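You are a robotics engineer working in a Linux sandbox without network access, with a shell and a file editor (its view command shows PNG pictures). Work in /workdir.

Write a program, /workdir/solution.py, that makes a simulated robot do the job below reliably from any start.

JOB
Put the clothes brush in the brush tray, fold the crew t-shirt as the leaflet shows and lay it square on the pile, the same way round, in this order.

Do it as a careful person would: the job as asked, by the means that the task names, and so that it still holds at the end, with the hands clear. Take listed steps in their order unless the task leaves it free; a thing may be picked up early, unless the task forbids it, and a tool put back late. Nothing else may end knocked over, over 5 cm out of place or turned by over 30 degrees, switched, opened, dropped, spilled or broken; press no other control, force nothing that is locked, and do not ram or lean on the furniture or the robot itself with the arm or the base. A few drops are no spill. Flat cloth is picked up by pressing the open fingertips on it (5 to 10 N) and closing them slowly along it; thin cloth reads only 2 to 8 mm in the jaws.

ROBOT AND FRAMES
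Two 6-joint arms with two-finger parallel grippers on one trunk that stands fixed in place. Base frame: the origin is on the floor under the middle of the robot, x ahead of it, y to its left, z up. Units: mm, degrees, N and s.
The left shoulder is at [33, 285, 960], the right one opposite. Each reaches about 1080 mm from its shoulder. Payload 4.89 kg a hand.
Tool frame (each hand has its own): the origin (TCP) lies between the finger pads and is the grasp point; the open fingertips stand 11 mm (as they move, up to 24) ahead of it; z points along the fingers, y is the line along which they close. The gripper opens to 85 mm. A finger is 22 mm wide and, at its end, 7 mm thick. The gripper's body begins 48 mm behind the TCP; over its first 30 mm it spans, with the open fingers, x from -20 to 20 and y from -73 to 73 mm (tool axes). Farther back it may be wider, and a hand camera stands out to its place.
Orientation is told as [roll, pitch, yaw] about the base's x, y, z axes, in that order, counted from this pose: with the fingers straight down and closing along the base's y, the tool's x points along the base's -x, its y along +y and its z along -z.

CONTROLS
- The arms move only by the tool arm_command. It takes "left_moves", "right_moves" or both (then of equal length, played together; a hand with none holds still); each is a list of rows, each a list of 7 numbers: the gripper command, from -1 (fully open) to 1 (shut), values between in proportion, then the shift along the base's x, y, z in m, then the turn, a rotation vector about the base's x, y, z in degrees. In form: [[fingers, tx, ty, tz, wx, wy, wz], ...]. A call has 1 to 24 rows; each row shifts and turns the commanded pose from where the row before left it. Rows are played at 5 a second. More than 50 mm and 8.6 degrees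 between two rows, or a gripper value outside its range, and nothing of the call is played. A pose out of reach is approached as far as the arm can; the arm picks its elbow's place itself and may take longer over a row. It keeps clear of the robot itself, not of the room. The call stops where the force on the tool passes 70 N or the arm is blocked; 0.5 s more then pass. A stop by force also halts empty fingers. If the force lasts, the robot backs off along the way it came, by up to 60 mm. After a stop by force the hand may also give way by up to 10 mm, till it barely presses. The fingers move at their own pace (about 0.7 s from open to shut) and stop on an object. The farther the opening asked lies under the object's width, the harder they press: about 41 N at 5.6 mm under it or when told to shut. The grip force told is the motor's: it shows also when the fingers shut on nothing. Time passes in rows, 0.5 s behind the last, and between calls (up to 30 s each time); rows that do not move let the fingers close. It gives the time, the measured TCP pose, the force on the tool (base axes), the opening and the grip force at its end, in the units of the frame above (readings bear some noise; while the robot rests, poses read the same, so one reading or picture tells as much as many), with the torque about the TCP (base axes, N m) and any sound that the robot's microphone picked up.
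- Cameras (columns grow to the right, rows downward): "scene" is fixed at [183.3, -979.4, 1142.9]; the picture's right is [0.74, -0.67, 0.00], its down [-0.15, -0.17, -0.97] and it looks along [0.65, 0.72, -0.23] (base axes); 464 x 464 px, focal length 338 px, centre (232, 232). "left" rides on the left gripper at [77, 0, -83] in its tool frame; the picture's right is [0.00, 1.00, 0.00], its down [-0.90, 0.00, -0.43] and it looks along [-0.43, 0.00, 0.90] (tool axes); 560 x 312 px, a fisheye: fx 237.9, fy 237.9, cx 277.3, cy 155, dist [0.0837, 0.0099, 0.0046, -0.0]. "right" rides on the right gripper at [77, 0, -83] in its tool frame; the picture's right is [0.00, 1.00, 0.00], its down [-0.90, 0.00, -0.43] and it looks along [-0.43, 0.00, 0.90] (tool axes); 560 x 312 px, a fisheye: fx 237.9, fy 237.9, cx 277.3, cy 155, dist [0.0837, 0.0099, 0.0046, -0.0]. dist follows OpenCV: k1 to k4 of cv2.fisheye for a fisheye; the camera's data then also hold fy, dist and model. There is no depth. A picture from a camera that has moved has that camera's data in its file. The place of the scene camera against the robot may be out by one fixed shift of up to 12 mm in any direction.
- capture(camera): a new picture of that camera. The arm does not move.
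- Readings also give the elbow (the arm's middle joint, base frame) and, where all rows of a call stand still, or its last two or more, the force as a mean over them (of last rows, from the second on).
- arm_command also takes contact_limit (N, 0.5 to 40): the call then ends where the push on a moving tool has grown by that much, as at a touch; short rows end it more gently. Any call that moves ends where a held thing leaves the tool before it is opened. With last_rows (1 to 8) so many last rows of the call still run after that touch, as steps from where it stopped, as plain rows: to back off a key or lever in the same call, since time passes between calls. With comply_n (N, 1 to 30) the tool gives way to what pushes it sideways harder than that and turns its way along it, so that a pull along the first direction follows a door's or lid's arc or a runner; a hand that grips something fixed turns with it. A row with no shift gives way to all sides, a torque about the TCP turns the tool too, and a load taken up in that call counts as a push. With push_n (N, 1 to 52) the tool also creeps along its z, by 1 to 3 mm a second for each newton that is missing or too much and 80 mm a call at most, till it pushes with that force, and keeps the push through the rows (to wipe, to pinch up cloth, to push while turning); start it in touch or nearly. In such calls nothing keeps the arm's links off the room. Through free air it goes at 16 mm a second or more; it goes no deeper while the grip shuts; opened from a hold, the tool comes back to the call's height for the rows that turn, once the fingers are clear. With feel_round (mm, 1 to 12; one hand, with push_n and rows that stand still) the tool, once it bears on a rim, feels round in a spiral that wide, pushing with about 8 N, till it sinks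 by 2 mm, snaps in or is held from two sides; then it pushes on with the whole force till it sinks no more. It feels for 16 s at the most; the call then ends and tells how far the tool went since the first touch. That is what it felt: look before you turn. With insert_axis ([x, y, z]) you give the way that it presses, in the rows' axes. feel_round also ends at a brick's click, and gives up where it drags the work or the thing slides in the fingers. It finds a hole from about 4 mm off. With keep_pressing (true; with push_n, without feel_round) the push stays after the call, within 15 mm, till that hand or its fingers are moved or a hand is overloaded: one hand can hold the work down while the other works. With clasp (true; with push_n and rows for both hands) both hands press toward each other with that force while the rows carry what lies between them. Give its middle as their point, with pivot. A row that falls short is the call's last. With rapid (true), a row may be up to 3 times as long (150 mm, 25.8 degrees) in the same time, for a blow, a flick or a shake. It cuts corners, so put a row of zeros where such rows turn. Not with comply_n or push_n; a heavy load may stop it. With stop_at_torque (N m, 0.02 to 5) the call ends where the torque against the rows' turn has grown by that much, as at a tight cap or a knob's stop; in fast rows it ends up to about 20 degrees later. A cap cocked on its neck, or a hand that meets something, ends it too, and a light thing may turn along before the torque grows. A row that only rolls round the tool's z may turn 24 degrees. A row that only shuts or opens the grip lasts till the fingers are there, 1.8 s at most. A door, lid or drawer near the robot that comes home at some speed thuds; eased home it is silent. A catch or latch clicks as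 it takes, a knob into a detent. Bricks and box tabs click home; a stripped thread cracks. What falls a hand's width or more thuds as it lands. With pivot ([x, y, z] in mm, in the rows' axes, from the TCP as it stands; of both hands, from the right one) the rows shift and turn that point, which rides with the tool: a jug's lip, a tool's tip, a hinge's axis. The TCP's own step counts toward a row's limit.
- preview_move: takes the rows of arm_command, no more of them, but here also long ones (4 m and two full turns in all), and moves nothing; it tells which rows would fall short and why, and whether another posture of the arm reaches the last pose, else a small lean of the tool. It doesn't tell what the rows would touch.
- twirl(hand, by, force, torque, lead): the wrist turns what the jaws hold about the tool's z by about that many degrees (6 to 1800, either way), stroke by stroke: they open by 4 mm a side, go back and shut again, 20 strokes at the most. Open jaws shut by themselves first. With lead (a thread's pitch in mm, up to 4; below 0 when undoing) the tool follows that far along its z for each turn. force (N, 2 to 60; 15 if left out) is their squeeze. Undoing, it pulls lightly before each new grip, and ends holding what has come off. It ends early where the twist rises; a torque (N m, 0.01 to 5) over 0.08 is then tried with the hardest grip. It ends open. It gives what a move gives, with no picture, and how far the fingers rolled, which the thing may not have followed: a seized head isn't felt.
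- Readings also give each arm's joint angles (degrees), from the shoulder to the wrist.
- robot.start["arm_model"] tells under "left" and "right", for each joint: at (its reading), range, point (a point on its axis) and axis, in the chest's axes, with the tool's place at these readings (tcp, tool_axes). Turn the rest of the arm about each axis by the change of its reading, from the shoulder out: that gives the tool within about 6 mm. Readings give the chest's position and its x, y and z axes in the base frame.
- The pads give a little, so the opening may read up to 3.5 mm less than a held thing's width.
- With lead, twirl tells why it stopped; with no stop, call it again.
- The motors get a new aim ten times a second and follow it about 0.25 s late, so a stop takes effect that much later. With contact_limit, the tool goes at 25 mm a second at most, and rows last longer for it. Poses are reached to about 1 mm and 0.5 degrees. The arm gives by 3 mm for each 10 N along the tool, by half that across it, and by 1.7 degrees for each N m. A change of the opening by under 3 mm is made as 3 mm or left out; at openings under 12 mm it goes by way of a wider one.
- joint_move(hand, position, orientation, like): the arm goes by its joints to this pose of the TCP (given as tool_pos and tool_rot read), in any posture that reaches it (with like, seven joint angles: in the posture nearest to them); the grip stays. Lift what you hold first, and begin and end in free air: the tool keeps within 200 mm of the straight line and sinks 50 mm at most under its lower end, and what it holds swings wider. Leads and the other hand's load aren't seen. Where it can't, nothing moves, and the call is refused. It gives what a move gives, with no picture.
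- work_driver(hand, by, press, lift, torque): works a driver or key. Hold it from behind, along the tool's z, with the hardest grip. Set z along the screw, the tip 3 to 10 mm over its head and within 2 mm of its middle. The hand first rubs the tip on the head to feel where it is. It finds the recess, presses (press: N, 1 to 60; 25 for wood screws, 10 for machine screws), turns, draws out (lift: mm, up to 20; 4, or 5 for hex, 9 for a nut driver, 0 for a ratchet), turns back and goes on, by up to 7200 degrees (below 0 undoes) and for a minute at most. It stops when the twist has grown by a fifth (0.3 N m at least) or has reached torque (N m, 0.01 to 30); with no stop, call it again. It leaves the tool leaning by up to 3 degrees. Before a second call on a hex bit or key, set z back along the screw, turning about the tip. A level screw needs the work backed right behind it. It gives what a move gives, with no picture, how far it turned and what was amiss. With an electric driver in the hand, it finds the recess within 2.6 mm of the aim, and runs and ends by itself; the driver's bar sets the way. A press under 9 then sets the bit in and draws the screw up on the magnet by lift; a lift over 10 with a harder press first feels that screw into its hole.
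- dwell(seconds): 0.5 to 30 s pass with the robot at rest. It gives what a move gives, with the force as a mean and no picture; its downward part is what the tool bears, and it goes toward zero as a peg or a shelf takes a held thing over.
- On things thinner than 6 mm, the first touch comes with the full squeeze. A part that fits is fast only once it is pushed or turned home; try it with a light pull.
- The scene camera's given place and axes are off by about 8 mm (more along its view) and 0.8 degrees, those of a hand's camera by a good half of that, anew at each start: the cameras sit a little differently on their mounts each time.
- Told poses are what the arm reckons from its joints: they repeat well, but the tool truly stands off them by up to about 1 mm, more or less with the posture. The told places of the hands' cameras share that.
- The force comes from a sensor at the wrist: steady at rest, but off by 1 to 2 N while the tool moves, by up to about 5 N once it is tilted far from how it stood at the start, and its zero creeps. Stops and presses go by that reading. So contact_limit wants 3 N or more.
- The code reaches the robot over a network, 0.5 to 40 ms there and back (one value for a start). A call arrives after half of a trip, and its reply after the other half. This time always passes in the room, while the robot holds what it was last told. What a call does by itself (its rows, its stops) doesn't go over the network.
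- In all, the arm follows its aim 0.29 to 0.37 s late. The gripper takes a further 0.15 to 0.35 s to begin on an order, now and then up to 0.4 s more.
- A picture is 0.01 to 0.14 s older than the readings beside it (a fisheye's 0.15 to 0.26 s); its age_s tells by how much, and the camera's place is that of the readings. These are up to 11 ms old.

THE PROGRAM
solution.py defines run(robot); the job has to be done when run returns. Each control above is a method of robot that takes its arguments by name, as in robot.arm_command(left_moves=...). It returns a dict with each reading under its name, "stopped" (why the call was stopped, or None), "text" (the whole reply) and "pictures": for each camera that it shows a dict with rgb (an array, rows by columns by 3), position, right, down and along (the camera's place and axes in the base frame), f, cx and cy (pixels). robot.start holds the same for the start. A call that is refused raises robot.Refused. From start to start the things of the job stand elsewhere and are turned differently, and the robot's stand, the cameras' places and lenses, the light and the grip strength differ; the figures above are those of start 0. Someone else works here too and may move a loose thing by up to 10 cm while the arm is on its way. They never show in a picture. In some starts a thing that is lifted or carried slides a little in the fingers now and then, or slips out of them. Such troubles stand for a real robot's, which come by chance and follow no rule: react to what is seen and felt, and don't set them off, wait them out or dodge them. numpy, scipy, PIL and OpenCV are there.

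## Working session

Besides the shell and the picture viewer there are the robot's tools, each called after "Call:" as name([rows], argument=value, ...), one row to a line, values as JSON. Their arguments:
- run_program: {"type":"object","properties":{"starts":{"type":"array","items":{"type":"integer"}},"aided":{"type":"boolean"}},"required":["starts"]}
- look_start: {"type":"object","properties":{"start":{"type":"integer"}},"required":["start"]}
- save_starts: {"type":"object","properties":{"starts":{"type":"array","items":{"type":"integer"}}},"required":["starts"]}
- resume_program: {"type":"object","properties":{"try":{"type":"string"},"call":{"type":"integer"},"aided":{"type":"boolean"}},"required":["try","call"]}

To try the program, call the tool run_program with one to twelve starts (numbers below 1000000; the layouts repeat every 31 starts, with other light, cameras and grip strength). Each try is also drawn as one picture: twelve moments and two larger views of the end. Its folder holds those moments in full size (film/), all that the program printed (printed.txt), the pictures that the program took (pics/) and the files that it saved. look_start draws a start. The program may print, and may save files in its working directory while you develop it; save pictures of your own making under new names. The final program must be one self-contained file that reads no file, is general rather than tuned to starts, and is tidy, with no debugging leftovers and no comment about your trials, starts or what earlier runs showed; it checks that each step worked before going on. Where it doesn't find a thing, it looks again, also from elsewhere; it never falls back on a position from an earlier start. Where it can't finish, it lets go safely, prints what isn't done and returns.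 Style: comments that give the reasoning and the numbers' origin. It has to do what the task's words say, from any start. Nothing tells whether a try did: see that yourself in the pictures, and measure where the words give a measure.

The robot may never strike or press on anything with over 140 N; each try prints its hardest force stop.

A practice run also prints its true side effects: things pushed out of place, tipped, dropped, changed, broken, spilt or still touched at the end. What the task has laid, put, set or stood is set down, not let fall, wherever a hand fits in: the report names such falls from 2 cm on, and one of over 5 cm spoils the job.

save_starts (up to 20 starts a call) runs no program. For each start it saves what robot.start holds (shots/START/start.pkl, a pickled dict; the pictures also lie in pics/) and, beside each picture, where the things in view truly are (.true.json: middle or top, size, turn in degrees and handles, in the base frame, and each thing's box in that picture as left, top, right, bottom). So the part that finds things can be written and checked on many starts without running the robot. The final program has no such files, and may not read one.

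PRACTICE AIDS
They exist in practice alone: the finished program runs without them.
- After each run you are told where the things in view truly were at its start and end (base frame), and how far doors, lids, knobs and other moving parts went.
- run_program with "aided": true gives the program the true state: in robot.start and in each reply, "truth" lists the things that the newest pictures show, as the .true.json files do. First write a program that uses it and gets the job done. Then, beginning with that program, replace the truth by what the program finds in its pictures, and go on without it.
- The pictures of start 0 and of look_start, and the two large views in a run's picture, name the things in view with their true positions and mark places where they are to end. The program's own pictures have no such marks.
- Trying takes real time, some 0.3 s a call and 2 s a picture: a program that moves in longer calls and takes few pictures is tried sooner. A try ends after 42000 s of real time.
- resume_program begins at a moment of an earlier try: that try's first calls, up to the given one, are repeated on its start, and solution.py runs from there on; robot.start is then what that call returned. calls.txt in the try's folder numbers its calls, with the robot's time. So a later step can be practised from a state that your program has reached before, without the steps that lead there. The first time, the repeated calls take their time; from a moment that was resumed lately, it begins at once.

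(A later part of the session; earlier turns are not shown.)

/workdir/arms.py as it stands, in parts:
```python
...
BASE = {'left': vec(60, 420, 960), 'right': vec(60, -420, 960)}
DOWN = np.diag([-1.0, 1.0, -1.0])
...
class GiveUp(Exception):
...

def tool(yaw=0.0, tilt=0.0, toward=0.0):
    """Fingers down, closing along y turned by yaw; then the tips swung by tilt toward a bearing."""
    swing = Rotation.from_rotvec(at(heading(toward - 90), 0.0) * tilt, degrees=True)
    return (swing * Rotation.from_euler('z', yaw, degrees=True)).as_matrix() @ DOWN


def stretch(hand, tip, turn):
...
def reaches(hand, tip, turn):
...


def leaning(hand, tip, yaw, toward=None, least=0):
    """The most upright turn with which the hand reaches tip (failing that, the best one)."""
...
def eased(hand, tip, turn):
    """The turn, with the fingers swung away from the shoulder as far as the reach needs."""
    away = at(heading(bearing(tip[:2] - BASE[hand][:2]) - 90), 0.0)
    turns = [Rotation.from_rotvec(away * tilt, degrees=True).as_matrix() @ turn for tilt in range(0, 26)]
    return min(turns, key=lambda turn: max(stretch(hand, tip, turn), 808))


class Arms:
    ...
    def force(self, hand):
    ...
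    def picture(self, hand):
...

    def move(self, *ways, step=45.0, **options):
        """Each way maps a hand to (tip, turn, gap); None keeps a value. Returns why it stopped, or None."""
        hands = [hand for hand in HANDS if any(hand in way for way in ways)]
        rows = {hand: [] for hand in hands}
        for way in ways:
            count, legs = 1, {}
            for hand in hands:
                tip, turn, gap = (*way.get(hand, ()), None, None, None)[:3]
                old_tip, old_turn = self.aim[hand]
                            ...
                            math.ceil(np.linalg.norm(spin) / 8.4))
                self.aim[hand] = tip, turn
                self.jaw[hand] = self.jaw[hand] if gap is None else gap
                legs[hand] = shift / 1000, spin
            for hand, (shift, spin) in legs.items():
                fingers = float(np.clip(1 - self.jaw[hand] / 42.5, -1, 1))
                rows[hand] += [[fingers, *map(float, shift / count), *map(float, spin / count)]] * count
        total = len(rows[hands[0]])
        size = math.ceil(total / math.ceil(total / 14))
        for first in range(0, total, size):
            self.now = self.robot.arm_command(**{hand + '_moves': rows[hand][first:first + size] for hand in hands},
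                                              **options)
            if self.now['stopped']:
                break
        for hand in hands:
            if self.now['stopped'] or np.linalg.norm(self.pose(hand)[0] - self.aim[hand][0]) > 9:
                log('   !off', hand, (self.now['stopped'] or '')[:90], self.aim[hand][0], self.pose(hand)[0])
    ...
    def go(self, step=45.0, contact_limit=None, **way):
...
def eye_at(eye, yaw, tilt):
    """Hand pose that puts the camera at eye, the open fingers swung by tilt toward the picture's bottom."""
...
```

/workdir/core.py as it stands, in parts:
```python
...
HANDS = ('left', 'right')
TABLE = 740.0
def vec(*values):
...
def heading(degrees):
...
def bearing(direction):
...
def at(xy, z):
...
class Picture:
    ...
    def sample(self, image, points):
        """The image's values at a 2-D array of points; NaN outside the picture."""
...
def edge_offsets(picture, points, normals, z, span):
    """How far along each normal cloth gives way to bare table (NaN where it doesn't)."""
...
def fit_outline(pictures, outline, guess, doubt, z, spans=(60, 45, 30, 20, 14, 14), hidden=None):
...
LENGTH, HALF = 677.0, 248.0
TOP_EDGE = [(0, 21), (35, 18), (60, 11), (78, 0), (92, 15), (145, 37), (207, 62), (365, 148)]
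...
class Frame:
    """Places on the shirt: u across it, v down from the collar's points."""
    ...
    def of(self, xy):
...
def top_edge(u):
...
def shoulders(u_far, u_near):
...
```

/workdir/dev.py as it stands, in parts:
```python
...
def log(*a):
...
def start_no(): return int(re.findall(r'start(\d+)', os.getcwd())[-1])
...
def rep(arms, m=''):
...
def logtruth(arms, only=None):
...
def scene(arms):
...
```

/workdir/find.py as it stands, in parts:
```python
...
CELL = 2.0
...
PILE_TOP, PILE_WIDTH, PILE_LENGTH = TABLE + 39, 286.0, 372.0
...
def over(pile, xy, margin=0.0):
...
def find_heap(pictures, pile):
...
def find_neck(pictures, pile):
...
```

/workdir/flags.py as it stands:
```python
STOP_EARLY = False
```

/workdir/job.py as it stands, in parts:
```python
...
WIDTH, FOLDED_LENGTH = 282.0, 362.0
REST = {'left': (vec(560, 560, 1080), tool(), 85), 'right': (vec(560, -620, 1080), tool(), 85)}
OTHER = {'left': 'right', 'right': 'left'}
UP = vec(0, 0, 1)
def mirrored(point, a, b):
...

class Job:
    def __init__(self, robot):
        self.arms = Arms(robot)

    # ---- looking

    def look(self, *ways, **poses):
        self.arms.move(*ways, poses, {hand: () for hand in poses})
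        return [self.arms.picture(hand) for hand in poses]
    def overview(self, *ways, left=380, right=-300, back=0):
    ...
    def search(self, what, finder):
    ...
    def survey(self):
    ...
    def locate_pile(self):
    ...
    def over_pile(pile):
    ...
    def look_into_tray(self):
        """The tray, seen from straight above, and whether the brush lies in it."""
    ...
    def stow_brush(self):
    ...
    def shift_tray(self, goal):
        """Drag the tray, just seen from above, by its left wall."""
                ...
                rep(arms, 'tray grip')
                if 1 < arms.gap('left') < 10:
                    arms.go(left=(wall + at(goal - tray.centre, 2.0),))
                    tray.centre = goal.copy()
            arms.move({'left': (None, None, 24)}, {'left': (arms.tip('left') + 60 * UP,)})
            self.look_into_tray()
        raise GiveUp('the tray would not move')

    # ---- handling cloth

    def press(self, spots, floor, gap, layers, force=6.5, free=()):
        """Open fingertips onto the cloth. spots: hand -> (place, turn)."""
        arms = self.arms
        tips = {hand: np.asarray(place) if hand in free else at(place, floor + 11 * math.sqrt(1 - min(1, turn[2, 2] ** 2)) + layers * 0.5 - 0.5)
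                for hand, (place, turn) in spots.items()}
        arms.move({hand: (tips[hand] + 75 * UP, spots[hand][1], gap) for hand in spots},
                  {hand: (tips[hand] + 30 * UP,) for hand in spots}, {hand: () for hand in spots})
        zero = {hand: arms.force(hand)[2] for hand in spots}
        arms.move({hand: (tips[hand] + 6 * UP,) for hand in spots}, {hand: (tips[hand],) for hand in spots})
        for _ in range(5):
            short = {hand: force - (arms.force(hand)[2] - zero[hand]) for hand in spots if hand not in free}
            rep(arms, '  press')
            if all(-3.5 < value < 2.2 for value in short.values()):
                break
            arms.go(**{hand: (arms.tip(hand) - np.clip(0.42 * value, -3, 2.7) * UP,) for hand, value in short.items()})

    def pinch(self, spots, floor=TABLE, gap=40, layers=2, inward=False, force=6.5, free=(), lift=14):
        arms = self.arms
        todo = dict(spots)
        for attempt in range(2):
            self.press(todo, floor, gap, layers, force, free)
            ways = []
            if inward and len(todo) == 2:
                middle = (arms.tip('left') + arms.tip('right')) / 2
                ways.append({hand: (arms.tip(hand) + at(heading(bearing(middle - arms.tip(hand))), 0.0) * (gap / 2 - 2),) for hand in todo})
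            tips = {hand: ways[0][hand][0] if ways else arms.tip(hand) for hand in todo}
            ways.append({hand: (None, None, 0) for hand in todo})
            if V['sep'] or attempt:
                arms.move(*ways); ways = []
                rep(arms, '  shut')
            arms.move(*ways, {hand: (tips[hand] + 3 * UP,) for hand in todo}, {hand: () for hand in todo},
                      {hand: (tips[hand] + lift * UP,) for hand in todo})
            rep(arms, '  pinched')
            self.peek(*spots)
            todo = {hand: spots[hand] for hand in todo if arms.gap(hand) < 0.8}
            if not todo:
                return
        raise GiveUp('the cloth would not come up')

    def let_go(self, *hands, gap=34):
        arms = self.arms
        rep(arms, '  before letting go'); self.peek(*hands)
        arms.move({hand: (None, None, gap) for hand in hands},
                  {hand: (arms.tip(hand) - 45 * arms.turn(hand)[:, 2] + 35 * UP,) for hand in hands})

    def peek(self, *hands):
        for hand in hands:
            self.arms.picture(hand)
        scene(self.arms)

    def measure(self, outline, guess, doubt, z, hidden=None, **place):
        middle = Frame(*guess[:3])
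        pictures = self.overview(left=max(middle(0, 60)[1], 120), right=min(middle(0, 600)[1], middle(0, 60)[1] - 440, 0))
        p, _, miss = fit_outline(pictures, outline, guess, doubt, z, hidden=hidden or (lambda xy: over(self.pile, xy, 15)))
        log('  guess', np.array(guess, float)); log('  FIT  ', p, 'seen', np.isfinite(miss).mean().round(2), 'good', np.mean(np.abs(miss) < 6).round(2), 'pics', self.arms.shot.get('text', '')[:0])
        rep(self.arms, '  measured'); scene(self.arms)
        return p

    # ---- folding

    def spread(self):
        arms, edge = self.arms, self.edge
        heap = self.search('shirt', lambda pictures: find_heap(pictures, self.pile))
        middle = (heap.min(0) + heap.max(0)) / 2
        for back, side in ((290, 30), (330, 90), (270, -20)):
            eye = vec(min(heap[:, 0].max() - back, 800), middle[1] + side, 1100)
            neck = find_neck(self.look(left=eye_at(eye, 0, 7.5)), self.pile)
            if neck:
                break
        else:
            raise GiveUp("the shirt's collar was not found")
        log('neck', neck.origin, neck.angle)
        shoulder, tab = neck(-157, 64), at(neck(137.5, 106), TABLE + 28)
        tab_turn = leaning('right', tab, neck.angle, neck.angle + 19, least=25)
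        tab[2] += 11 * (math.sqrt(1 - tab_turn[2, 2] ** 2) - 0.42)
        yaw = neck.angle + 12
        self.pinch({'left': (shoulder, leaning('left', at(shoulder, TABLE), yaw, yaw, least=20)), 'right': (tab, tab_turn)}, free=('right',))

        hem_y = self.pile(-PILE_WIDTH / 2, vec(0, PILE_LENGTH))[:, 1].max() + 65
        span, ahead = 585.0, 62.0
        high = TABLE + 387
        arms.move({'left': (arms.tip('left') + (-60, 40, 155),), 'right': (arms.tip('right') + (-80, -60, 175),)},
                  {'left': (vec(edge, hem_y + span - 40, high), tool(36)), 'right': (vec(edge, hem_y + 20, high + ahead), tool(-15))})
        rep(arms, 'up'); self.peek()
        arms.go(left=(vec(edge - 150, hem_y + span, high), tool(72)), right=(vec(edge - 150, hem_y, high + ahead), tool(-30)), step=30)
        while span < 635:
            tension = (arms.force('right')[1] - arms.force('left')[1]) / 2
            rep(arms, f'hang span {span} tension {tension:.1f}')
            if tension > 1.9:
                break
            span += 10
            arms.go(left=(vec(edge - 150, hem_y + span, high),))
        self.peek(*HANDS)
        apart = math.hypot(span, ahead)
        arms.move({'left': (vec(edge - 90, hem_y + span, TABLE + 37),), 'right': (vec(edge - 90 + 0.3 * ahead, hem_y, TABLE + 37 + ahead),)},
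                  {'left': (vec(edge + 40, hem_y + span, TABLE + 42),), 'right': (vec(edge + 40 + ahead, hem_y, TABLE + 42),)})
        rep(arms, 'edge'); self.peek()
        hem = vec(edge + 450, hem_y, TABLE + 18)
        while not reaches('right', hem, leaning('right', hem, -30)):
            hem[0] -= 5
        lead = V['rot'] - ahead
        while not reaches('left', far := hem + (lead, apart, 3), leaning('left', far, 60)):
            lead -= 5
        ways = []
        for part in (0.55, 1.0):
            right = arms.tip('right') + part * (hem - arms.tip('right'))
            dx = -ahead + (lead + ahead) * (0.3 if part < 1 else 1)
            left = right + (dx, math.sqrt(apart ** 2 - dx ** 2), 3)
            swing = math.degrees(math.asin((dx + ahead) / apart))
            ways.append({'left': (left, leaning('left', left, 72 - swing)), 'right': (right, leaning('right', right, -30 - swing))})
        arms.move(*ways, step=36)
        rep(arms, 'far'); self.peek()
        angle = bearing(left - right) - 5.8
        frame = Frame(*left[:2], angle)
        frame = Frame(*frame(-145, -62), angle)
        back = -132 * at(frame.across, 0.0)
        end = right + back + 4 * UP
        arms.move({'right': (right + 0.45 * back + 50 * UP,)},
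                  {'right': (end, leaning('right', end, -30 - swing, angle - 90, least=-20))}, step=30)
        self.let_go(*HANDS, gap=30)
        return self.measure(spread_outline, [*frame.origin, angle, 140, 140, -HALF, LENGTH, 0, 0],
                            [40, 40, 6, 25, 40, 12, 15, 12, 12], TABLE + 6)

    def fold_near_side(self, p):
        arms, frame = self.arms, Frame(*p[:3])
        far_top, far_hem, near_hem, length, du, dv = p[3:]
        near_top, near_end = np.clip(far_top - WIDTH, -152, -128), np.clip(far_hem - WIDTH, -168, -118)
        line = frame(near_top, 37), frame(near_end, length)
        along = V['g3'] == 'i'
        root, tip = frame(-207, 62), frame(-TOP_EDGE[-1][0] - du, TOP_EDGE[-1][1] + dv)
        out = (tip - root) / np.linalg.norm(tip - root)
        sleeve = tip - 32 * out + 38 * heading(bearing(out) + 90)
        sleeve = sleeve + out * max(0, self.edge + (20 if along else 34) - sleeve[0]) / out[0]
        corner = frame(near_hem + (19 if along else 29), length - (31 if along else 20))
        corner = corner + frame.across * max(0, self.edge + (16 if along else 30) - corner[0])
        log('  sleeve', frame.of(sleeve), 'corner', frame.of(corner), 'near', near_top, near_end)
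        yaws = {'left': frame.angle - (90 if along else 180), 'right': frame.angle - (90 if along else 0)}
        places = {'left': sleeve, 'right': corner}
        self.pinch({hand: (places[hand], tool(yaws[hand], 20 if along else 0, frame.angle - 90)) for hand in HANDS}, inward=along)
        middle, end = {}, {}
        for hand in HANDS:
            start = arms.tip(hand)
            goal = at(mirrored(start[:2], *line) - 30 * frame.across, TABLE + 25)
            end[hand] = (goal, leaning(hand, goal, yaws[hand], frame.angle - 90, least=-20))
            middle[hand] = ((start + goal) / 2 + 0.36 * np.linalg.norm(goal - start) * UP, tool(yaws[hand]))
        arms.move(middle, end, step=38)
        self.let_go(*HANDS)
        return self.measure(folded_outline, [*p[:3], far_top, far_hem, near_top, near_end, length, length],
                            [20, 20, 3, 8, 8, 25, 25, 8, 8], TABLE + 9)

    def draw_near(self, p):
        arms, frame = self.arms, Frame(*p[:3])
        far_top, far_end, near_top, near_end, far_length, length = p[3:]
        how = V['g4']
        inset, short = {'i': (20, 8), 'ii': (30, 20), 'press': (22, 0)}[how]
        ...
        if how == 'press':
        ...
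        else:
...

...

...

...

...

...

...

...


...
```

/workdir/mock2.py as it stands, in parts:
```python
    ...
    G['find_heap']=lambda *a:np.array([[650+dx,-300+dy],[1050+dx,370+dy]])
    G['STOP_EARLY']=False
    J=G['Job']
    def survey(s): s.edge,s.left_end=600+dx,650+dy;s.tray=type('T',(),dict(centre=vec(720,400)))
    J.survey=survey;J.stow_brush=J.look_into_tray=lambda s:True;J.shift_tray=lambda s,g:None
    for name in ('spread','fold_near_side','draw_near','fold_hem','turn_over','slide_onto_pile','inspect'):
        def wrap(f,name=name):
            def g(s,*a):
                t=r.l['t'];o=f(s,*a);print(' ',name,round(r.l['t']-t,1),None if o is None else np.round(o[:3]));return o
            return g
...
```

```bash
cd /workdir && python3 - <<'E'
s=open('arms.py').read()
s=s.replace('''def tool(yaw=0.0, tilt=0.0, toward=0.0):
    """Fingers down, closing along y turned by yaw; then the tips swung by tilt toward a bearing."""
    swing = Rotation.from_rotvec(at(heading(toward - 90), 0.0) * tilt, degrees=True)
    return (swing * Rotation.from_euler('z', yaw, degrees=True)).as_matrix() @ DOWN
''','''def swung(turn, tilt, toward):
    """The turn, with the fingertips swung by tilt toward a bearing."""
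    return Rotation.from_rotvec(at(heading(toward - 90), 0.0) * tilt, degrees=True).as_matrix() @ turn


def tool(yaw=0.0, tilt=0.0, toward=0.0):
    """Fingers down, closing along y turned by yaw; then swung."""
    return swung(Rotation.from_euler('z', yaw, degrees=True).as_matrix() @ DOWN, tilt, toward)
''')
s=s.replace('''    away = at(heading(bearing(tip[:2] - BASE[hand][:2]) - 90), 0.0)
    turns = [Rotation.from_rotvec(away * tilt, degrees=True).as_matrix() @ turn for tilt in range(0, 26)]
''','''    turns = [swung(turn, tilt, bearing(tip - BASE[hand])) for tilt in range(0, 26)]
''')
s=s.replace("def move(self, *ways, step=45.0, **options):","def move(self, *ways, step=45.0, batch=14, **options):").replace("math.ceil(total / 14)","math.ceil(total / batch)")
open('arms.py','w').write(s)

s=open('job.py').read()
head=s[:s.index('    # ---- handling cloth')]
head=head.replace('''class Job:''','''def sink(turn, gap):
    """How far the lowest corner of the fingertips lies under their middle."""
    return 11 * abs(turn[2, 0]) + (gap / 2 + 5) * abs(turn[2, 1])


class Spot:
    """Where and how a hand comes down on cloth; rim is the cloth's edge there as (point, outward direction)."""

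    def __init__(self, place, turn, gap, layers, floor=TABLE, rim=None, touch=True):
        self.turn, self.gap, self.rim, self.touch = turn, gap, rim, touch
        self.level = floor + 1.5 * layers
        self.tip = at(place, floor + sink(turn, gap) + (0.9 * layers - 1) * (rim is None))


def bite(hand, point, inward, depth, gap, layers, yaw, least=0):
    """A pinch across the cloth's edge, the inner finger landing depth inside it."""
    place = point + heading(inward) * (depth - gap / 2)
    turn = leaning(hand, at(place, TABLE), yaw, (yaw + 90) % 180 - 90, least)
    if depth > gap + 3:
        spot = Spot(place, turn, gap, layers)
    else:
        spot = Spot(place, swung(turn, math.degrees(0.8 * layers / gap), inward), gap, layers, rim=True)
    spot.rim = point, -heading(inward)
    return spot


class Job:''')
open('job.py','w').write(head+'''    # ---- handling cloth

    def press(self, spots, force=6.5):
        """Open fingertips onto the cloth. spots: hand -> Spot."""
        arms = self.arms
        tips = {hand: spot.tip.copy() for hand, spot in spots.items()}
        arms.move({hand: (tips[hand] + 80 * UP, spot.turn, spot.gap) for hand, spot in spots.items()},
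                  {hand: (tips[hand] + 35 * UP,) for hand in spots}, {hand: () for hand in spots})
        zero = {hand: arms.force(hand)[2] for hand in spots}
        for hand, spot in spots.items():
            if spot.rim:
                point, out = spot.rim
                offsets = edge_offsets(arms.picture(hand), point + np.outer([-4, 0, 4], [out[1], -out[0]]),
                                       np.tile(out, (3, 1)), spot.level, 18)
                log('  rim', hand, offsets)
                if np.isfinite(offsets).any():
                    tips[hand][:2] += np.nanmedian(offsets) * out
        arms.move({hand: (tips[hand] + 9 * UP,) for hand in spots}, {hand: (tips[hand],) for hand in spots})
        for _ in range(5):
            short = {hand: force - (arms.force(hand)[2] - zero[hand]) for hand in spots if spots[hand].touch}
            rep(arms, '  press')
            if all(-3.5 < value < min(2.2, force / 2) for value in short.values()):
                break
            arms.go(**{hand: (arms.tip(hand) - np.clip(0.42 * value, -3, 2.7) * UP,) for hand, value in short.items()})

    def pinch(self, spots, force=6.5, closer=0.0, lift=14):
        arms = self.arms
        todo = dict(spots)
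        for attempt in range(2):
            self.press(todo, force)
            for hand in todo: arms.picture(hand)
            shifts = {hand: at(heading(bearing(arms.tip(OTHER[hand]) - arms.tip(hand))) * closer * (len(todo) == 2), 1.6) for hand in todo}
            arms.go(**{hand: (arms.tip(hand) + shifts[hand], None, 0) for hand in todo})
            rep(arms, '  shut')
            arms.move({hand: (arms.tip(hand) + 3 * UP,) for hand in todo}, {hand: (arms.tip(hand) + lift * UP,) for hand in todo})
            rep(arms, '  pinched')
            self.peek(*spots)
            todo = {hand: spots[hand] for hand in todo if arms.gap(hand) < 0.8}
            if not todo:
                return
            for spot in todo.values():
                if spot.rim:
                    spot.tip[:2] -= 14 * spot.rim[1]
                    spot.rim = None
                spot.gap = max(spot.gap, 40)
        raise GiveUp('the cloth would not come up')

    def let_go(self, *hands, gap=34, onward=vec(0, 0)):
        arms = self.arms
        rep(arms, '  before letting go'); self.peek(*hands)
        ways = [{hand: (None, None, gap) for hand in hands}]
        if onward.any():
            ways.append({hand: (arms.tip(hand) + at(onward, -5.0),) for hand in hands})
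            ways[-1]['step'] = 20
        ways.append({hand: (arms.tip(hand) + at(onward, 35.0) - 45 * arms.turn(hand)[:, 2],) for hand in hands})
        arms.move(*ways)

    def peek(self, *hands):
        for hand in hands:
            self.arms.picture(hand)
        scene(self.arms)

    def fit(self, pictures, outline, guess, doubt, z):
        p, _, miss = fit_outline(pictures, outline, guess, doubt, z, hidden=lambda xy: over(self.pile, xy, 15))
        log('  guess', np.array(guess, float)); log('  FIT  ', p, 'seen', np.isfinite(miss).mean().round(2), 'good', np.mean(np.abs(miss) < 6).round(2))
        rep(self.arms, '  measured'); scene(self.arms)
        return p

    def measure(self, outline, guess, doubt, z):
        middle = Frame(*guess[:3])
        pictures = self.overview(left=max(middle(0, 60)[1], 120), right=min(middle(0, 600)[1], middle(0, 60)[1] - 440, 0))
        return self.fit(pictures, outline, guess, doubt, z)

    def measure_packet(self, guess, doubt):
        frame = Frame(*guess[:3])
        if abs(frame.angle) < 45:
            pictures = self.look(left=eye_at(vec(620, frame(0, 180)[1] + 400, 1050), -90, 30), right=self.over_pile(frame))[1:]
        else:
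            pictures = self.look(left=eye_at(at(frame(0, 180), 1180), 0, -10), right=eye_at(at(frame(0, -240), 1000), 90, 30))[:1]
        self.last_view = pictures[0]
        return self.fit(pictures, folded_outline, guess, doubt, TABLE + 13)

    def pile_side(self):
        return self.pile(-PILE_WIDTH / 2, vec(0, PILE_LENGTH))[:, 1].max()

    # ---- folding

    def spread(self):
        arms, edge = self.arms, self.edge
        heap = self.search('shirt', lambda pictures: find_heap(pictures, self.pile))
        middle = (heap.min(0) + heap.max(0)) / 2
        for back, side in ((290, 30), (330, 90), (270, -20)):
            eye = vec(min(heap[:, 0].max() - back, 800), middle[1] + side, 1100)
            neck = find_neck(self.look(left=eye_at(eye, 0, 7.5)), self.pile)
            if neck:
                break
        else:
            raise GiveUp("the shirt's collar was not found")
        log('neck', neck.origin, neck.angle)
        shoulder, tab = neck(-V['sh'], top_edge(V['sh']) + 22), neck(137.5, 106)
        yaw = neck.angle + 12
        self.pinch({'left': Spot(shoulder, leaning('left', at(shoulder, TABLE), yaw, yaw, least=20), 40, 2),
                    'right': Spot(tab, leaning('right', at(tab, TABLE + 28), neck.angle, neck.angle + 19, least=25), 40, 0, TABLE + 21, touch=False)})

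        hem_y = self.pile_side() + 65
        span, ahead = 585.0, 62.0
        high = TABLE + 387
        arms.move({'left': (arms.tip('left') + (-60, 40, 155),), 'right': (arms.tip('right') + (-80, -60, 175),)},
                  {'left': (vec(edge, hem_y + span - 40, high), tool(36)), 'right': (vec(edge, hem_y + 20, high + ahead), tool(-15))})
        rep(arms, 'up')
        arms.go(left=(vec(edge - 150, hem_y + span, high), tool(72)), right=(vec(edge - 150, hem_y, high + ahead), tool(-30)), step=30)
        while span < 635:
            tension = (arms.force('right')[1] - arms.force('left')[1]) / 2
            rep(arms, f'hang span {span} tension {tension:.1f}')
            if tension > 1.9:
                break
            span += 10
            arms.go(left=(vec(edge - 150, hem_y + span, high),))
        self.peek('right')
        apart = math.hypot(span, ahead)
        arms.move({'left': (vec(edge - 90, hem_y + span, TABLE + 37),), 'right': (vec(edge - 90 + 0.3 * ahead, hem_y, TABLE + 37 + ahead),)},
                  {'left': (vec(edge + 40, hem_y + span, TABLE + 42),), 'right': (vec(edge + 40 + ahead, hem_y, TABLE + 42),)})
        rep(arms, 'edge')
        hem = vec(edge + 450, hem_y, TABLE + 18)
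        while stretch('right', hem, tool(-30, 44, 20)) > 803:
            hem[0] -= 5
        lead = 140 - ahead
        while stretch('left', hem + (lead, apart, 3), tool(60, 46, 15)) > 803:
            lead -= 5
        ways = []
        for part in (0.55, 1.0):
            right = arms.tip('right') + part * (hem - arms.tip('right'))
            dx = -ahead + (lead + ahead) * (0.3 if part < 1 else 1)
            left = right + (dx, math.sqrt(apart ** 2 - dx ** 2), 3)
            swing = math.degrees(math.asin((dx + ahead) / apart))
            ways.append({'left': (left, leaning('left', left, 72 - swing)), 'right': (right, leaning('right', right, -30 - swing))})
        arms.move(*ways, step=36)
        rep(arms, 'far')
        angle = bearing(left - right) - 5.8
        frame = Frame(*left[:2], angle)
        frame = Frame(*frame(-145, -62), angle)
        travel, spin, tilt, sweep = V['g1']
        back = -travel * at(frame.across, 0.0)
        end = right + back + 4 * UP
        arms.move({'right': (right + 0.45 * back + 45 * UP,)},
                  {'right': (end, leaning('right', end, spin - swing, angle - 75, least=tilt))}, step=30)
        if sweep:
            self.let_go('right', gap=24, onward=-sweep * frame.across)
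            self.let_go('left', gap=30)
        else:
            self.let_go(*HANDS, gap=30)
        return self.measure(spread_outline, [*frame.origin, angle, 140, 140, -HALF, LENGTH, 0, 0],
                            [40, 40, 6, 25, 40, 12, 15, 12, 12], TABLE + 6)

    def fold_near_side(self, p):
        arms, frame = self.arms, Frame(*p[:3])
        far_top, far_hem, near_hem, length, du, dv = p[3:]
        near_top = np.clip(0.6 * far_top - 1.6 * WIDTH / 2, -152, -128)
        near_end = np.clip(far_hem - far_top + near_top, -168, -118)
        line = frame(near_top, 37), frame(near_end, length)
        gap, depth, room, tilt, sweep = V['g3']
        inward = frame.angle - 90
        rims = {'left': frame(-TOP_EDGE[-1][0] - du + 2, TOP_EDGE[-1][1] + dv + 5), 'right': frame(near_hem, length - 18)}
        yaws = {'left': frame.angle - 180, 'right': frame.angle}
        spots, goals = {}, {}
        for hand, more, beyond in (('left', 8, 15), ('right', 0, -8)):
            deep = max(depth + more, self.edge + room + gap / 2 - rims[hand][0])
            spots[hand] = bite(hand, rims[hand], inward, deep, gap, 2, yaws[hand])
            if rims[hand][0] < self.edge + 12:
                spots[hand].rim = None
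            goals[hand] = at(mirrored(rims[hand] + deep * frame.across, *line) + beyond * frame.across, TABLE + 25)
            log('  rim', rims[hand], 'deep', deep)
        log('  near', near_top, near_end)
        self.pinch(spots)
        middle, end = {}, {}
        for hand in HANDS:
            start, goal = arms.tip(hand), goals[hand]
            end[hand] = (goal, leaning(hand, goal, yaws[hand], inward, least=-tilt))
            middle[hand] = ((start + goal) / 2 + 0.36 * np.linalg.norm(goal - start) * UP, tool(yaws[hand]))
        arms.move(middle, end, step=38)
        self.let_go(*HANDS, gap=26, onward=sweep * frame.across)
        return self.measure(folded_outline, [*p[:3], far_top, far_hem, near_top, near_end, length, length],
                            [20, 20, 3, 8, 8, 25, 25, 8, 8], TABLE + 9)

    def slide(self, frame, goal, points, layers, floor=TABLE, gap=24, yaw=0.0, force=5.5, **options):
        """Press on the cloth at points (hand -> (u, v)) and move it, as one piece, from frame to goal."""
        arms = self.arms
        pivot = np.mean(list(points.values()), 0)
        spin = goal.angle - frame.angle
        count = max(1, math.ceil(abs(spin) / 16))
        frames = []
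        for part in np.linspace(0, 1, count + 1):
            turned = Frame(0, 0, frame.angle + part * spin)
            frames.append(Frame(*frame(*pivot) + part * (goal(*pivot) - frame(*pivot)) - turned(*pivot), turned.angle))
        tracks = {}
        for hand, point in points.items():
            places = [at(each(*point), floor) for each in frames]
            toward = bearing(max(places, key=lambda place: stretch(hand, place, tool())) - BASE[hand])
            tilt = next((t for t in range(0, 46, 2) if all(stretch(hand, place, tool(0, t, toward)) < 800 for place in places)), 46)
            tracks[hand] = [Spot(place, tool(each.angle + yaw, tilt, toward), gap, layers, floor) for place, each in zip(places, frames)]
            log('  slide', hand, places[0], places[-1], 'tilt', tilt)
        self.press({hand: track[0] for hand, track in tracks.items()}, force)
        depth = {hand: arms.tip(hand) - track[0].tip for hand, track in tracks.items()}
        arms.move(*[{hand: (track[k].tip + depth[hand], track[k].turn) for hand, track in tracks.items()} for k in range(1, count + 1)],
                  step=32, batch=7, **options)
        rep(arms, '  slid'); self.peek(*points)
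        arms.go(**{hand: (arms.tip(hand) + 70 * UP,) for hand in points})

    def draw_near(self, p):
        frame = Frame(*p[:3])
        far_top, far_end, near_top, near_end, far_length, length = p[3:]
        skew = math.degrees(math.atan2(near_top - near_end, length))
        goal = Frame(self.edge + 5 - near_top, self.pile_side() + 10 + max(far_length, length), 90 + skew)
        self.slide(frame, goal, {'left': (near_top + 22, 85), 'right': (near_end + 22, length - 45)}, 4, gap=30, yaw=-90)
        return self.measure(folded_outline, [*goal.origin, goal.angle, *p[3:]], [30, 30, 4, 8, 8, 12, 12, 8, 8], TABLE + 9)

    def shoulder_spots(self, frame, p):
        kind, slant, gap, depth = V['g5'][:4]
        spots, held = {}, {}
        for hand, side, corner in (('left', 1, p[3]), ('right', -1, p[5])):
            u = {'collar': 80 * side, 'slope': corner - 24 * side, 'corner': corner - 2 * side}[kind]
            inward = frame.angle - 180 - side * slant
            spots[hand] = bite(hand, frame(u, top_edge(u) + 2 * (kind == 'corner')), inward, depth, gap, 4, frame.angle - 90 - side * slant, least=16)
            held[hand] = vec(u, top_edge(u)) + depth * vec(-side * math.sin(math.radians(slant)), math.cos(math.radians(slant)))
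        return spots, held

    def fold_in_half(self, p):
        arms, flat = self.arms, Frame(*p[:3])
        far_top, far_end, near_top, near_end, far_length, near_length = p[3:]
        length = (far_length + near_length) / 2
        kind, slant, gap, depth, slack, spin, wipe = V['g5']
        for gather in range(0, 150, 10):
            frame = Frame(*flat(0, gather), flat.angle)
            spots, held = self.shoulder_spots(frame, p)
            if reaches('right', spots['right'].tip, spots['right'].turn) and spots['right'].turn[2, 2] < -math.cos(math.radians(42)):
                break
        log('  gather', gather, 'tilts', [round(math.degrees(math.acos(-s.turn[2, 2]))) for s in spots.values()])
        if gather:
            self.press({'left': Spot(flat(0, 75), tool(0), 80, 2), 'right': Spot(flat(0, 540), tool(0), 80, 2)}, 5.5)
            arms.go(left=(arms.tip('left') - at(gather * flat.up, 0.0),), step=25)
            arms.go(**{hand: (arms.tip(hand) + 70 * UP,) for hand in HANDS})
            pictures = self.look(left=eye_at(at(frame(0, 40), 1050), 0, -10))
            q = fit_outline(pictures, lambda q: Frame(*q)(*np.transpose([(far_top, 110), *shoulders(far_top, near_top), (near_top, 110)])),
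                            [*frame.origin, frame.angle], [20, 20, 5], TABLE + 6)[0]
            log('  gathered', frame.origin, q); scene(arms)
            frame = Frame(*q)
            spots, held = self.shoulder_spots(frame, p)
        self.pinch(spots, closer=gap / 2 * math.sin(math.radians(slant)))
        down = np.mean([v for _, v in held.values()])
        across = {hand: frame.of(arms.tip(hand))[0] - side * slack / 2 for hand, side in zip(HANDS, (1, -1))}
        aside = (far_end + near_end - far_top - near_top) / 2
        land = flat.of([flat.origin[0], self.pile_side() + 75 + down])[1]
        while stretch('left', at(flat(across['left'], land), TABLE + 30), tool(0, 28, -30)) > 800:
            land -= 10
        fold = land + down + 12 - FOLDED_LENGTH
        high = FOLDED_LENGTH - down - 20

        def way(v, height, part):
            poses = {}
            for hand, side in zip(HANDS, (1, -1)):
                tip = at(flat(across[hand] + aside * part, v), TABLE + height)
                yaw = flat.angle - 90 - side * (slant - spin * min(1, 1.4 * part))
                poses[hand] = (tip, leaning(hand, tip, yaw, -30 if hand == 'left' else 55 + 20 * part, least=16 if hand == 'left' else 25))
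            return poses

        arms.move(way(max(fold - 165, gather + 30), high, 0.3), way(fold - 15, high, 0.6), step=42)
        rep(arms, 'apex')
        wanted = fold + length - 12 - FOLDED_LENGTH
        offsets = np.concatenate([edge_offsets(arms.picture(hand), flat(np.linspace(near_end + 30, far_end - 30, 8), wanted),
                                               np.tile(-flat.up, (8, 1)), TABLE + 5, 70) for hand in HANDS])
        log('  hem', wanted, offsets); scene(arms)
        if np.isfinite(offsets).sum() > 2:
            land += np.nanmedian(offsets)
        end = way(land, 30, 1)
        arms.move(end, step=36)
        self.let_go(*HANDS, gap=30, onward=-V['sweep'] * flat.up)
        origin = flat(aside, land + down + 12)
        guess = [*origin, flat.angle - 180, -near_top, -(near_top + near_end) / 2 + aside / 2, -far_top, -(far_top + far_end) / 2 + aside / 2, FOLDED_LENGTH, FOLDED_LENGTH]
        p = self.measure_packet(guess, [25, 30, 4, 10, 10, 10, 10, 25, 25])
        if wipe:
            self.smooth(p)
            p = self.measure_packet(p, [25, 30, 4, 10, 10, 10, 10, 25, 25])
        return p

    def smooth(self, p):
        arms, frame = self.arms, Frame(*p[:3])
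        hold = Spot(frame(0, min(p[7:]) - 28), tool(0, 12, -90), 12, 6)
        for side in (1, -1):
            start, end = frame(55 * side, 125), frame(125 * side, -5)
            yaw = bearing(start - end)
            spot = Spot(start, tool(yaw - 90, 10, 90), 6, 8)
            if side == 1:
                self.press({'left': hold}, 7)
            self.press({'right': spot}, 3)
            arms.go(right=(at(end, arms.tip('right')[2]),), step=25)
            rep(arms, '  wiped')
            arms.go(right=(arms.tip('right') + 50 * UP,))
        arms.go(left=(arms.tip('left') + 70 * UP,))

    def turn_round(self, p):
        frame, pile = Frame(*p[:3]), self.pile
        middle, length = np.mean(p[3:7]), np.mean(p[7:])
        points = {'left': (middle + V['g6'], length - 28), 'right': (middle - V['g6'], 82)}
        centre = pile(-(PILE_WIDTH / 2 + 188), 181)
        centre[1] = max(centre[1], -130)
        turned = Frame(0, 0, pile.angle)
        while True:
            goal = Frame(*centre - turned(middle, length / 2), pile.angle)
            if stretch('right', at(goal(*points['right']), TABLE), tool(0, 20, 25)) < 800:
                break
            centre[0] -= 5
        self.slide(frame, goal, points, 7, gap=14)
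        p = self.measure_packet([*goal.origin, goal.angle, *p[3:]], [30, 30, 6, 8, 8, 8, 8, 8, 8])
        self.learn_print(p)
        return p

    def learn_print(self, p):
        frame = Frame(*p[:3])
        self.middle = vec(np.mean(p[3:7]), np.mean(p[7:]) / 2)
        self.print_patch = chest(self.last_view, frame, TABLE + 15, 0)

    def home(self):
        """Where the packet's frame belongs."""
        return Frame(*self.pile(0, 181) - Frame(0, 0, self.pile.angle)(*self.middle), self.pile.angle)

    def lift_onto_pile(self, p):
        arms, frame, home = self.arms, Frame(*p[:3]), self.home()
        right_top, right_end, _, _, length, _ = p[3:]
        how, gap, depth = V['g7']
        spots = {'right': bite('right', frame(right_top, 85), frame.angle + 90, depth, gap, 8, frame.angle)}
        if how == 'fold':
            spots['left'] = bite('left', frame(right_end - 45, length), frame.angle, depth, gap, 8, frame.angle + 90)
        elif how == 'side':
            spots['left'] = bite('left', frame(right_end, length - 32), frame.angle + 90, depth, gap, 8, frame.angle)
        else:
            spots = {'right': bite('right', frame((right_top + right_end) / 2, 190), frame.angle + 90, depth, gap, 8, frame.angle)}
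            arms.go(left=eye_at(vec(600, frame(0, 180)[1] + 250, 1150), -90, 30))
        self.pinch(spots, force=8)
        held = {hand: frame.of(arms.tip(hand)) - (gap / 2 if how != 'fold' or hand == 'right' else 0, 0) for hand in spots}
        if how == 'fold':
            held['left'][1] -= gap / 2
        yaws = {'left': 90 * (how == 'fold'), 'right': 0}

        def between(part):
            return Frame(*frame.origin + part * (home.origin - frame.origin), frame.angle + part * (home.angle - frame.angle))

        def way(part, z):
            each = between(part)
            tips = {hand: at(each(*frame.of(arms.tip(hand))), z) if part < 0.3 else at(each(*held[hand]), z) for hand in spots}
            return {hand: (tips[hand], leaning(hand, tips[hand], each.angle + yaws[hand])) for hand in spots}

        share = next((part for part in np.arange(1, 0.3, -0.02) if 'left' not in spots or
                      stretch('left', (tip := way(part, PILE_TOP + 22)['left'][0]), tool(0, 42, bearing(tip - BASE['left']) + 8)) < 800), 0.3)
        log('  share', share)
        high = PILE_TOP + (95 if how == 'one' else 45)
        arms.move(way(0.02, high), way(max(0.3, share - 0.15), high - 8), way(share, PILE_TOP + 20), step=30)
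        self.let_go(*spots, gap=40)
        return between(share)

    def see_packet(self, guess):
        pictures = self.look(left=eye_at(vec(620, max(self.pile(0, 180)[1] + 450, 60), 1050), -90, 30), right=self.over_pile(guess))
        frame, match = find_chest(pictures[1], self.print_patch, guess, self.pile)
        log('  guess', guess.origin, guess.angle, 'print', frame.origin, frame.angle, match, 'home', self.home().origin, self.home().angle)
        rep(self.arms, '  measured'); scene(self.arms); logtruth(self.arms, 'folded')
        return frame if match > 0.5 else guess

    def square_up(self, frame):
        arms, home = self.arms, self.home()
        for attempt in range(3):
            frame = self.see_packet(frame)
            way, spin = home(*self.middle) - frame(*self.middle), math.radians(home.angle - frame.angle)
            if np.linalg.norm(way) + 200 * abs(spin) < 12 or attempt == 2:
                break
            pull = heading(bearing(vec(way @ frame.across, -way @ frame.up)))
            arm = np.clip(125 ** 2 * spin / np.linalg.norm(way), -105, 105)
            point = self.middle + arm * vec(-pull[1], pull[0])
            while abs(point[0] - self.middle[0]) < 108 and 95 < point[1] < 2 * self.middle[1] - 35:
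                point += 4 * pull
            gap, push = V['g8']
            self.slide(frame, home, {'right': point}, 8, PILE_TOP - 2, gap, yaw=-90 * (abs(pull[0]) > 0.7), **({'push_n': 5} if push else {}))
            frame = home

    def inspect(self):
        self.look(right=(at(self.pile(0, 620), 860), tool(self.pile.angle, 45, self.pile.angle), 85))
        self.arms.go(right=REST['right'])


def variant(n):
    k = [0, 7, 9, 19, 1, 14, 3, 10, 24, 6, 2, 23].index(n)
    return dict(
        sh=(157, 150)[k % 2],
        g1=((140, -30, 40, 0), (150, -60, 40, 40), (140, -30, 20, 50))[k % 3],
        g3=((32, 26, 16, 40, 0), (40, 30, 16, 20, 45), (32, 26, 30, 40, 45), (26, 20, 16, 20, 0))[k % 4],
        g5=(('collar', 15, 40, 34, 0, 30, 0), ('collar', 15, 32, 27, 0, 30, 1), ('slope', 24, 40, 34, 0, 48, 0), ('slope', 24, 32, 26, 12, 48, 1),
            ('slope', 24, 40, 46, 0, 48, 1), ('slope', 24, 28, 22, 0, 48, 0), ('corner', 50, 40, 38, 0, 100, 0), ('slope', 35, 36, 30, 0, 0, 0),
            ('corner', 50, 40, 38, 0, 0, 1), ('corner', 50, 34, 32, 0, -60, 0), ('slope', 30, 36, 30, 0, 55, 1), ('slope', 30, 36, 30, 10, 55, 0))[k],
        sweep=(0, 0, 45, 0, 45, 0, 45, 45, 0, 0, 45, 0)[k], g6=(0, 30)[k // 2 % 2],
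        g7=(('fold', 50, 40), ('side', 50, 40), ('fold', 40, 46), ('side', 40, 32), ('one', 50, 40), ('side', 40, 46))[k % 6],
        g8=((30, 0), (70, 1), (70, 0), (30, 1))[k % 4])


V = variant(start_no() % 31)


def run(robot):
    job = Job(robot)
    log(V)
    try:
        job.survey()
        job.stow_brush()
        home = job.tray.centre.copy()
        job.shift_tray(vec(home[0], job.left_end - 85))
        job.locate_pile()
        p = job.spread()
        for step in (job.fold_near_side, job.draw_near, job.fold_in_half, job.turn_round, job.lift_onto_pile, job.square_up):
            log('==', step.__name__)
            p = step(p)
        job.inspect()
        job.look_into_tray(); job.shift_tray(home)
    except (GiveUp, robot.Refused) as trouble:
        print('Not done:', trouble); log('Not done:', trouble)
''')
open('find.py','a').write('''

def chest(picture, frame, z, margin):
    """The contrast pattern on the packet's chest, in its own frame."""
    u, v = np.meshgrid(np.arange(-90 - margin, 91 + margin, CELL), np.arange(90 - margin, 301 + margin, CELL))
    places = frame(u, v)
    light = picture.sample(np.log(picture.rgb[..., 0] + 20), at(places, z(places) if callable(z) else z))
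    light = np.nan_to_num(light, nan=np.nanmedian(light))
    return cv2.GaussianBlur(light, (0, 0), 0.8) - cv2.GaussianBlur(light, (0, 0), 9)


def find_chest(picture, patch, guess, pile, margin=60):
    def height(places):
        beside = -pile.of(places)[0] - PILE_WIDTH / 2
        return np.interp(beside, (0, 80), (PILE_TOP + 14, TABLE + 15))

    best = (-1, guess)
    for spins in (np.arange(-18, 19, 3), np.arange(-2, 2.1, 0.5)):
        start = best[1]
        for spin in spins:
            frame = Frame(*start(0, 195) - Frame(0, 0, start.angle + spin)(0, 195), start.angle + spin)
            _, match, _, cell = cv2.minMaxLoc(cv2.matchTemplate(chest(picture, frame, height, margin), patch, cv2.TM_CCOEFF_NORMED))
            if match > best[0]:
                best = match, Frame(*frame(*vec(*cell) * CELL - margin), frame.angle)
    return best[::-1]
''')
s=open('mock2.py').read()
s=s.replace("('spread','fold_near_side','draw_near','fold_hem','turn_over','slide_onto_pile','inspect')","('spread','fold_near_side','draw_near','fold_in_half','turn_round','lift_onto_pile','square_up','inspect')")
s=s.replace("None if o is None else np.round(o[:3])","None if o is None else (o.origin.round() if hasattr(o,'origin') else np.round(o[:3]))")
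s=s.replace("    G['STOP_EARLY']=False\n","    G['STOP_EARLY']=False\n    G['edge_offsets']=lambda pic,pts,*a:np.zeros(len(pts));G['chest']=lambda *a:None;G['find_chest']=lambda p,pa,g,pi:(g,1)\n")
open('mock2.py','w').write(s)
E
sh mk.sh find.py dev.py flags.py job.py && python3 mock2.py 0 7 9 19 1 14 3 10 24 6 2 23 2>&1 | cut -c1-150 | uniq | awk '/REACH/{c++; if(c%3!=1) next} {print}' | head -150
```

```text
== start 0
  spread 35.5 [983. 443.  79.]
  fold_near_side 17.7 [983. 443.  79.]
  draw_near 13.5 [747. 341.  90.]
  fold_in_half 20.8 [ 747. -283.  -90.]
  turn_round 17.6 [1017. -129.    0.]
  lift_onto_pile 15.4 [1017. -330.]
  square_up 16.2 None
  inspect 5.4 None
== start 7
  spread 37.4 [983. 444.  79.]
  fold_near_side 18.3 [983. 444.  79.]
  draw_near 13.5 [747. 341.  90.]
  fold_in_half 60.5 [ 747. -283.  -90.]
  turn_round 17.6 [1002. -117.    4.]
  lift_onto_pile 12.7 [1014. -302.]
  square_up 14.1 None
  inspect 5.2 None
== start 9
  spread 37.2 [989. 492.  78.]
  fold_near_side 18.3 [989. 492.  78.]
  draw_near 13.5 [747. 389.  90.]
  fold_in_half 21.7 [ 747. -235.  -90.]
  turn_round 17.6 [1029. -109.    0.]
  lift_onto_pile 15.4 [1029. -314.]
  square_up 16.0 None
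  inspect 5.4 None
== start 19
  spread 35.7 [983. 455.  79.]
  fold_near_side 17.7 [983. 455.  79.]
  draw_near 13.5 [747. 353.  90.]
  fold_in_half 51.9 [ 747. -271.  -90.]
  turn_round 17.6 [1047. -129.    0.]
  lift_onto_pile 12.3 [1047. -296.]
  square_up 13.9 None
  inspect 5.2 None
== start 1
  spread 37.2 [989. 544.  78.]
  fold_near_side 17.7 [989. 544.  78.]
  draw_near 13.5 [747. 441.  90.]
  fold_in_half 52.1 [ 747. -183.  -90.]
  turn_round 17.6 [1034.  -57.    0.]
  lift_onto_pile 16.1 [1034. -388.]
  square_up 2.9 None
  inspect 5.6 None
== start 14
  spread 37.0 [989. 509.  78.]
  fold_near_side 18.3 [989. 509.  78.]
  draw_near 13.5 [747. 406.  90.]
  fold_in_half 30.2 [ 747. -218.  -90.]
  turn_round 17.6 [1055.  -92.    0.]
  lift_onto_pile 12.9 [1055. -304.]
  square_up 13.5 None
  inspect 5.4 None
== start 3
  spread 35.5 [989. 554.  78.]
  fold_near_side 18.3 [989. 554.  78.]
  draw_near 13.5 [747. 451.  90.]
  fold_in_half 22.7 [ 747. -173.  -90.]
  turn_round 17.2 [1055.  -74.   -4.]
  lift_onto_pile 15.6 [1048. -331.]
  square_up 15.8 None
  inspect 5.4 None
== start 10
  spread 37.5 [983. 551.  82.]
  fold_near_side 16.2 [983. 551.  82.]
  draw_near 12.6 [797. 454.  90.]
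  fold_in_half 28.9 [ 797. -170.  -90.]
  turn_round 17.4 [1047.  -44.    0.]
  lift_onto_pile 13.1 [1066. -289.]
  square_up 13.3 None
  inspect 5.4 None
== start 24
  spread 37.5 [989. 557.  78.]
  fold_near_side 17.7 [989. 557.  78.]
  draw_near 13.5 [747. 454.  90.]
  fold_in_half 49.8 [ 747. -170.  -90.]
  turn_round 17.2 [1069.  -64.   -3.]
  lift_onto_pile 15.8 [1056. -315.]
  square_up 15.8 None
  inspect 5.4 None
== start 6
  spread 35.6 [983. 559.  82.]
  fold_near_side 16.8 [983. 559.  82.]
  draw_near 12.6 [797. 461.  90.]
  fold_in_half 21.1 [ 797. -163.  -90.]
  turn_round 17.4 [1056.  -37.    0.]
  lift_onto_pile 13.1 [1078. -276.]
  square_up 13.3 None
  inspect 5.4 None
== start 2
  spread 37.9 [989. 618.  78.]
  fold_near_side 18.3 [989. 618.  78.]
  draw_near 13.5 [747. 515.  90.]
  fold_in_half 61.4 [ 747. -109.  -90.]
  turn_round 17.4 [1019.   17.    0.]
  lift_onto_pile 16.1 [1039. -314.]
  square_up 2.9 None
  inspect 5.8 None
== start 23
  spread 37.5 [985. 609.  81.]
  fold_near_side 16.2 [985. 609.  81.]
  draw_near 12.6 [797. 510.  90.]
  fold_in_half 30.2 [ 797. -114.  -90.]
  turn_round 17.4 [1022.   12.    0.]
  lift_onto_pile 13.5 [1068. -293.]
  square_up 12.9 None
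  inspect 5.6 None
```

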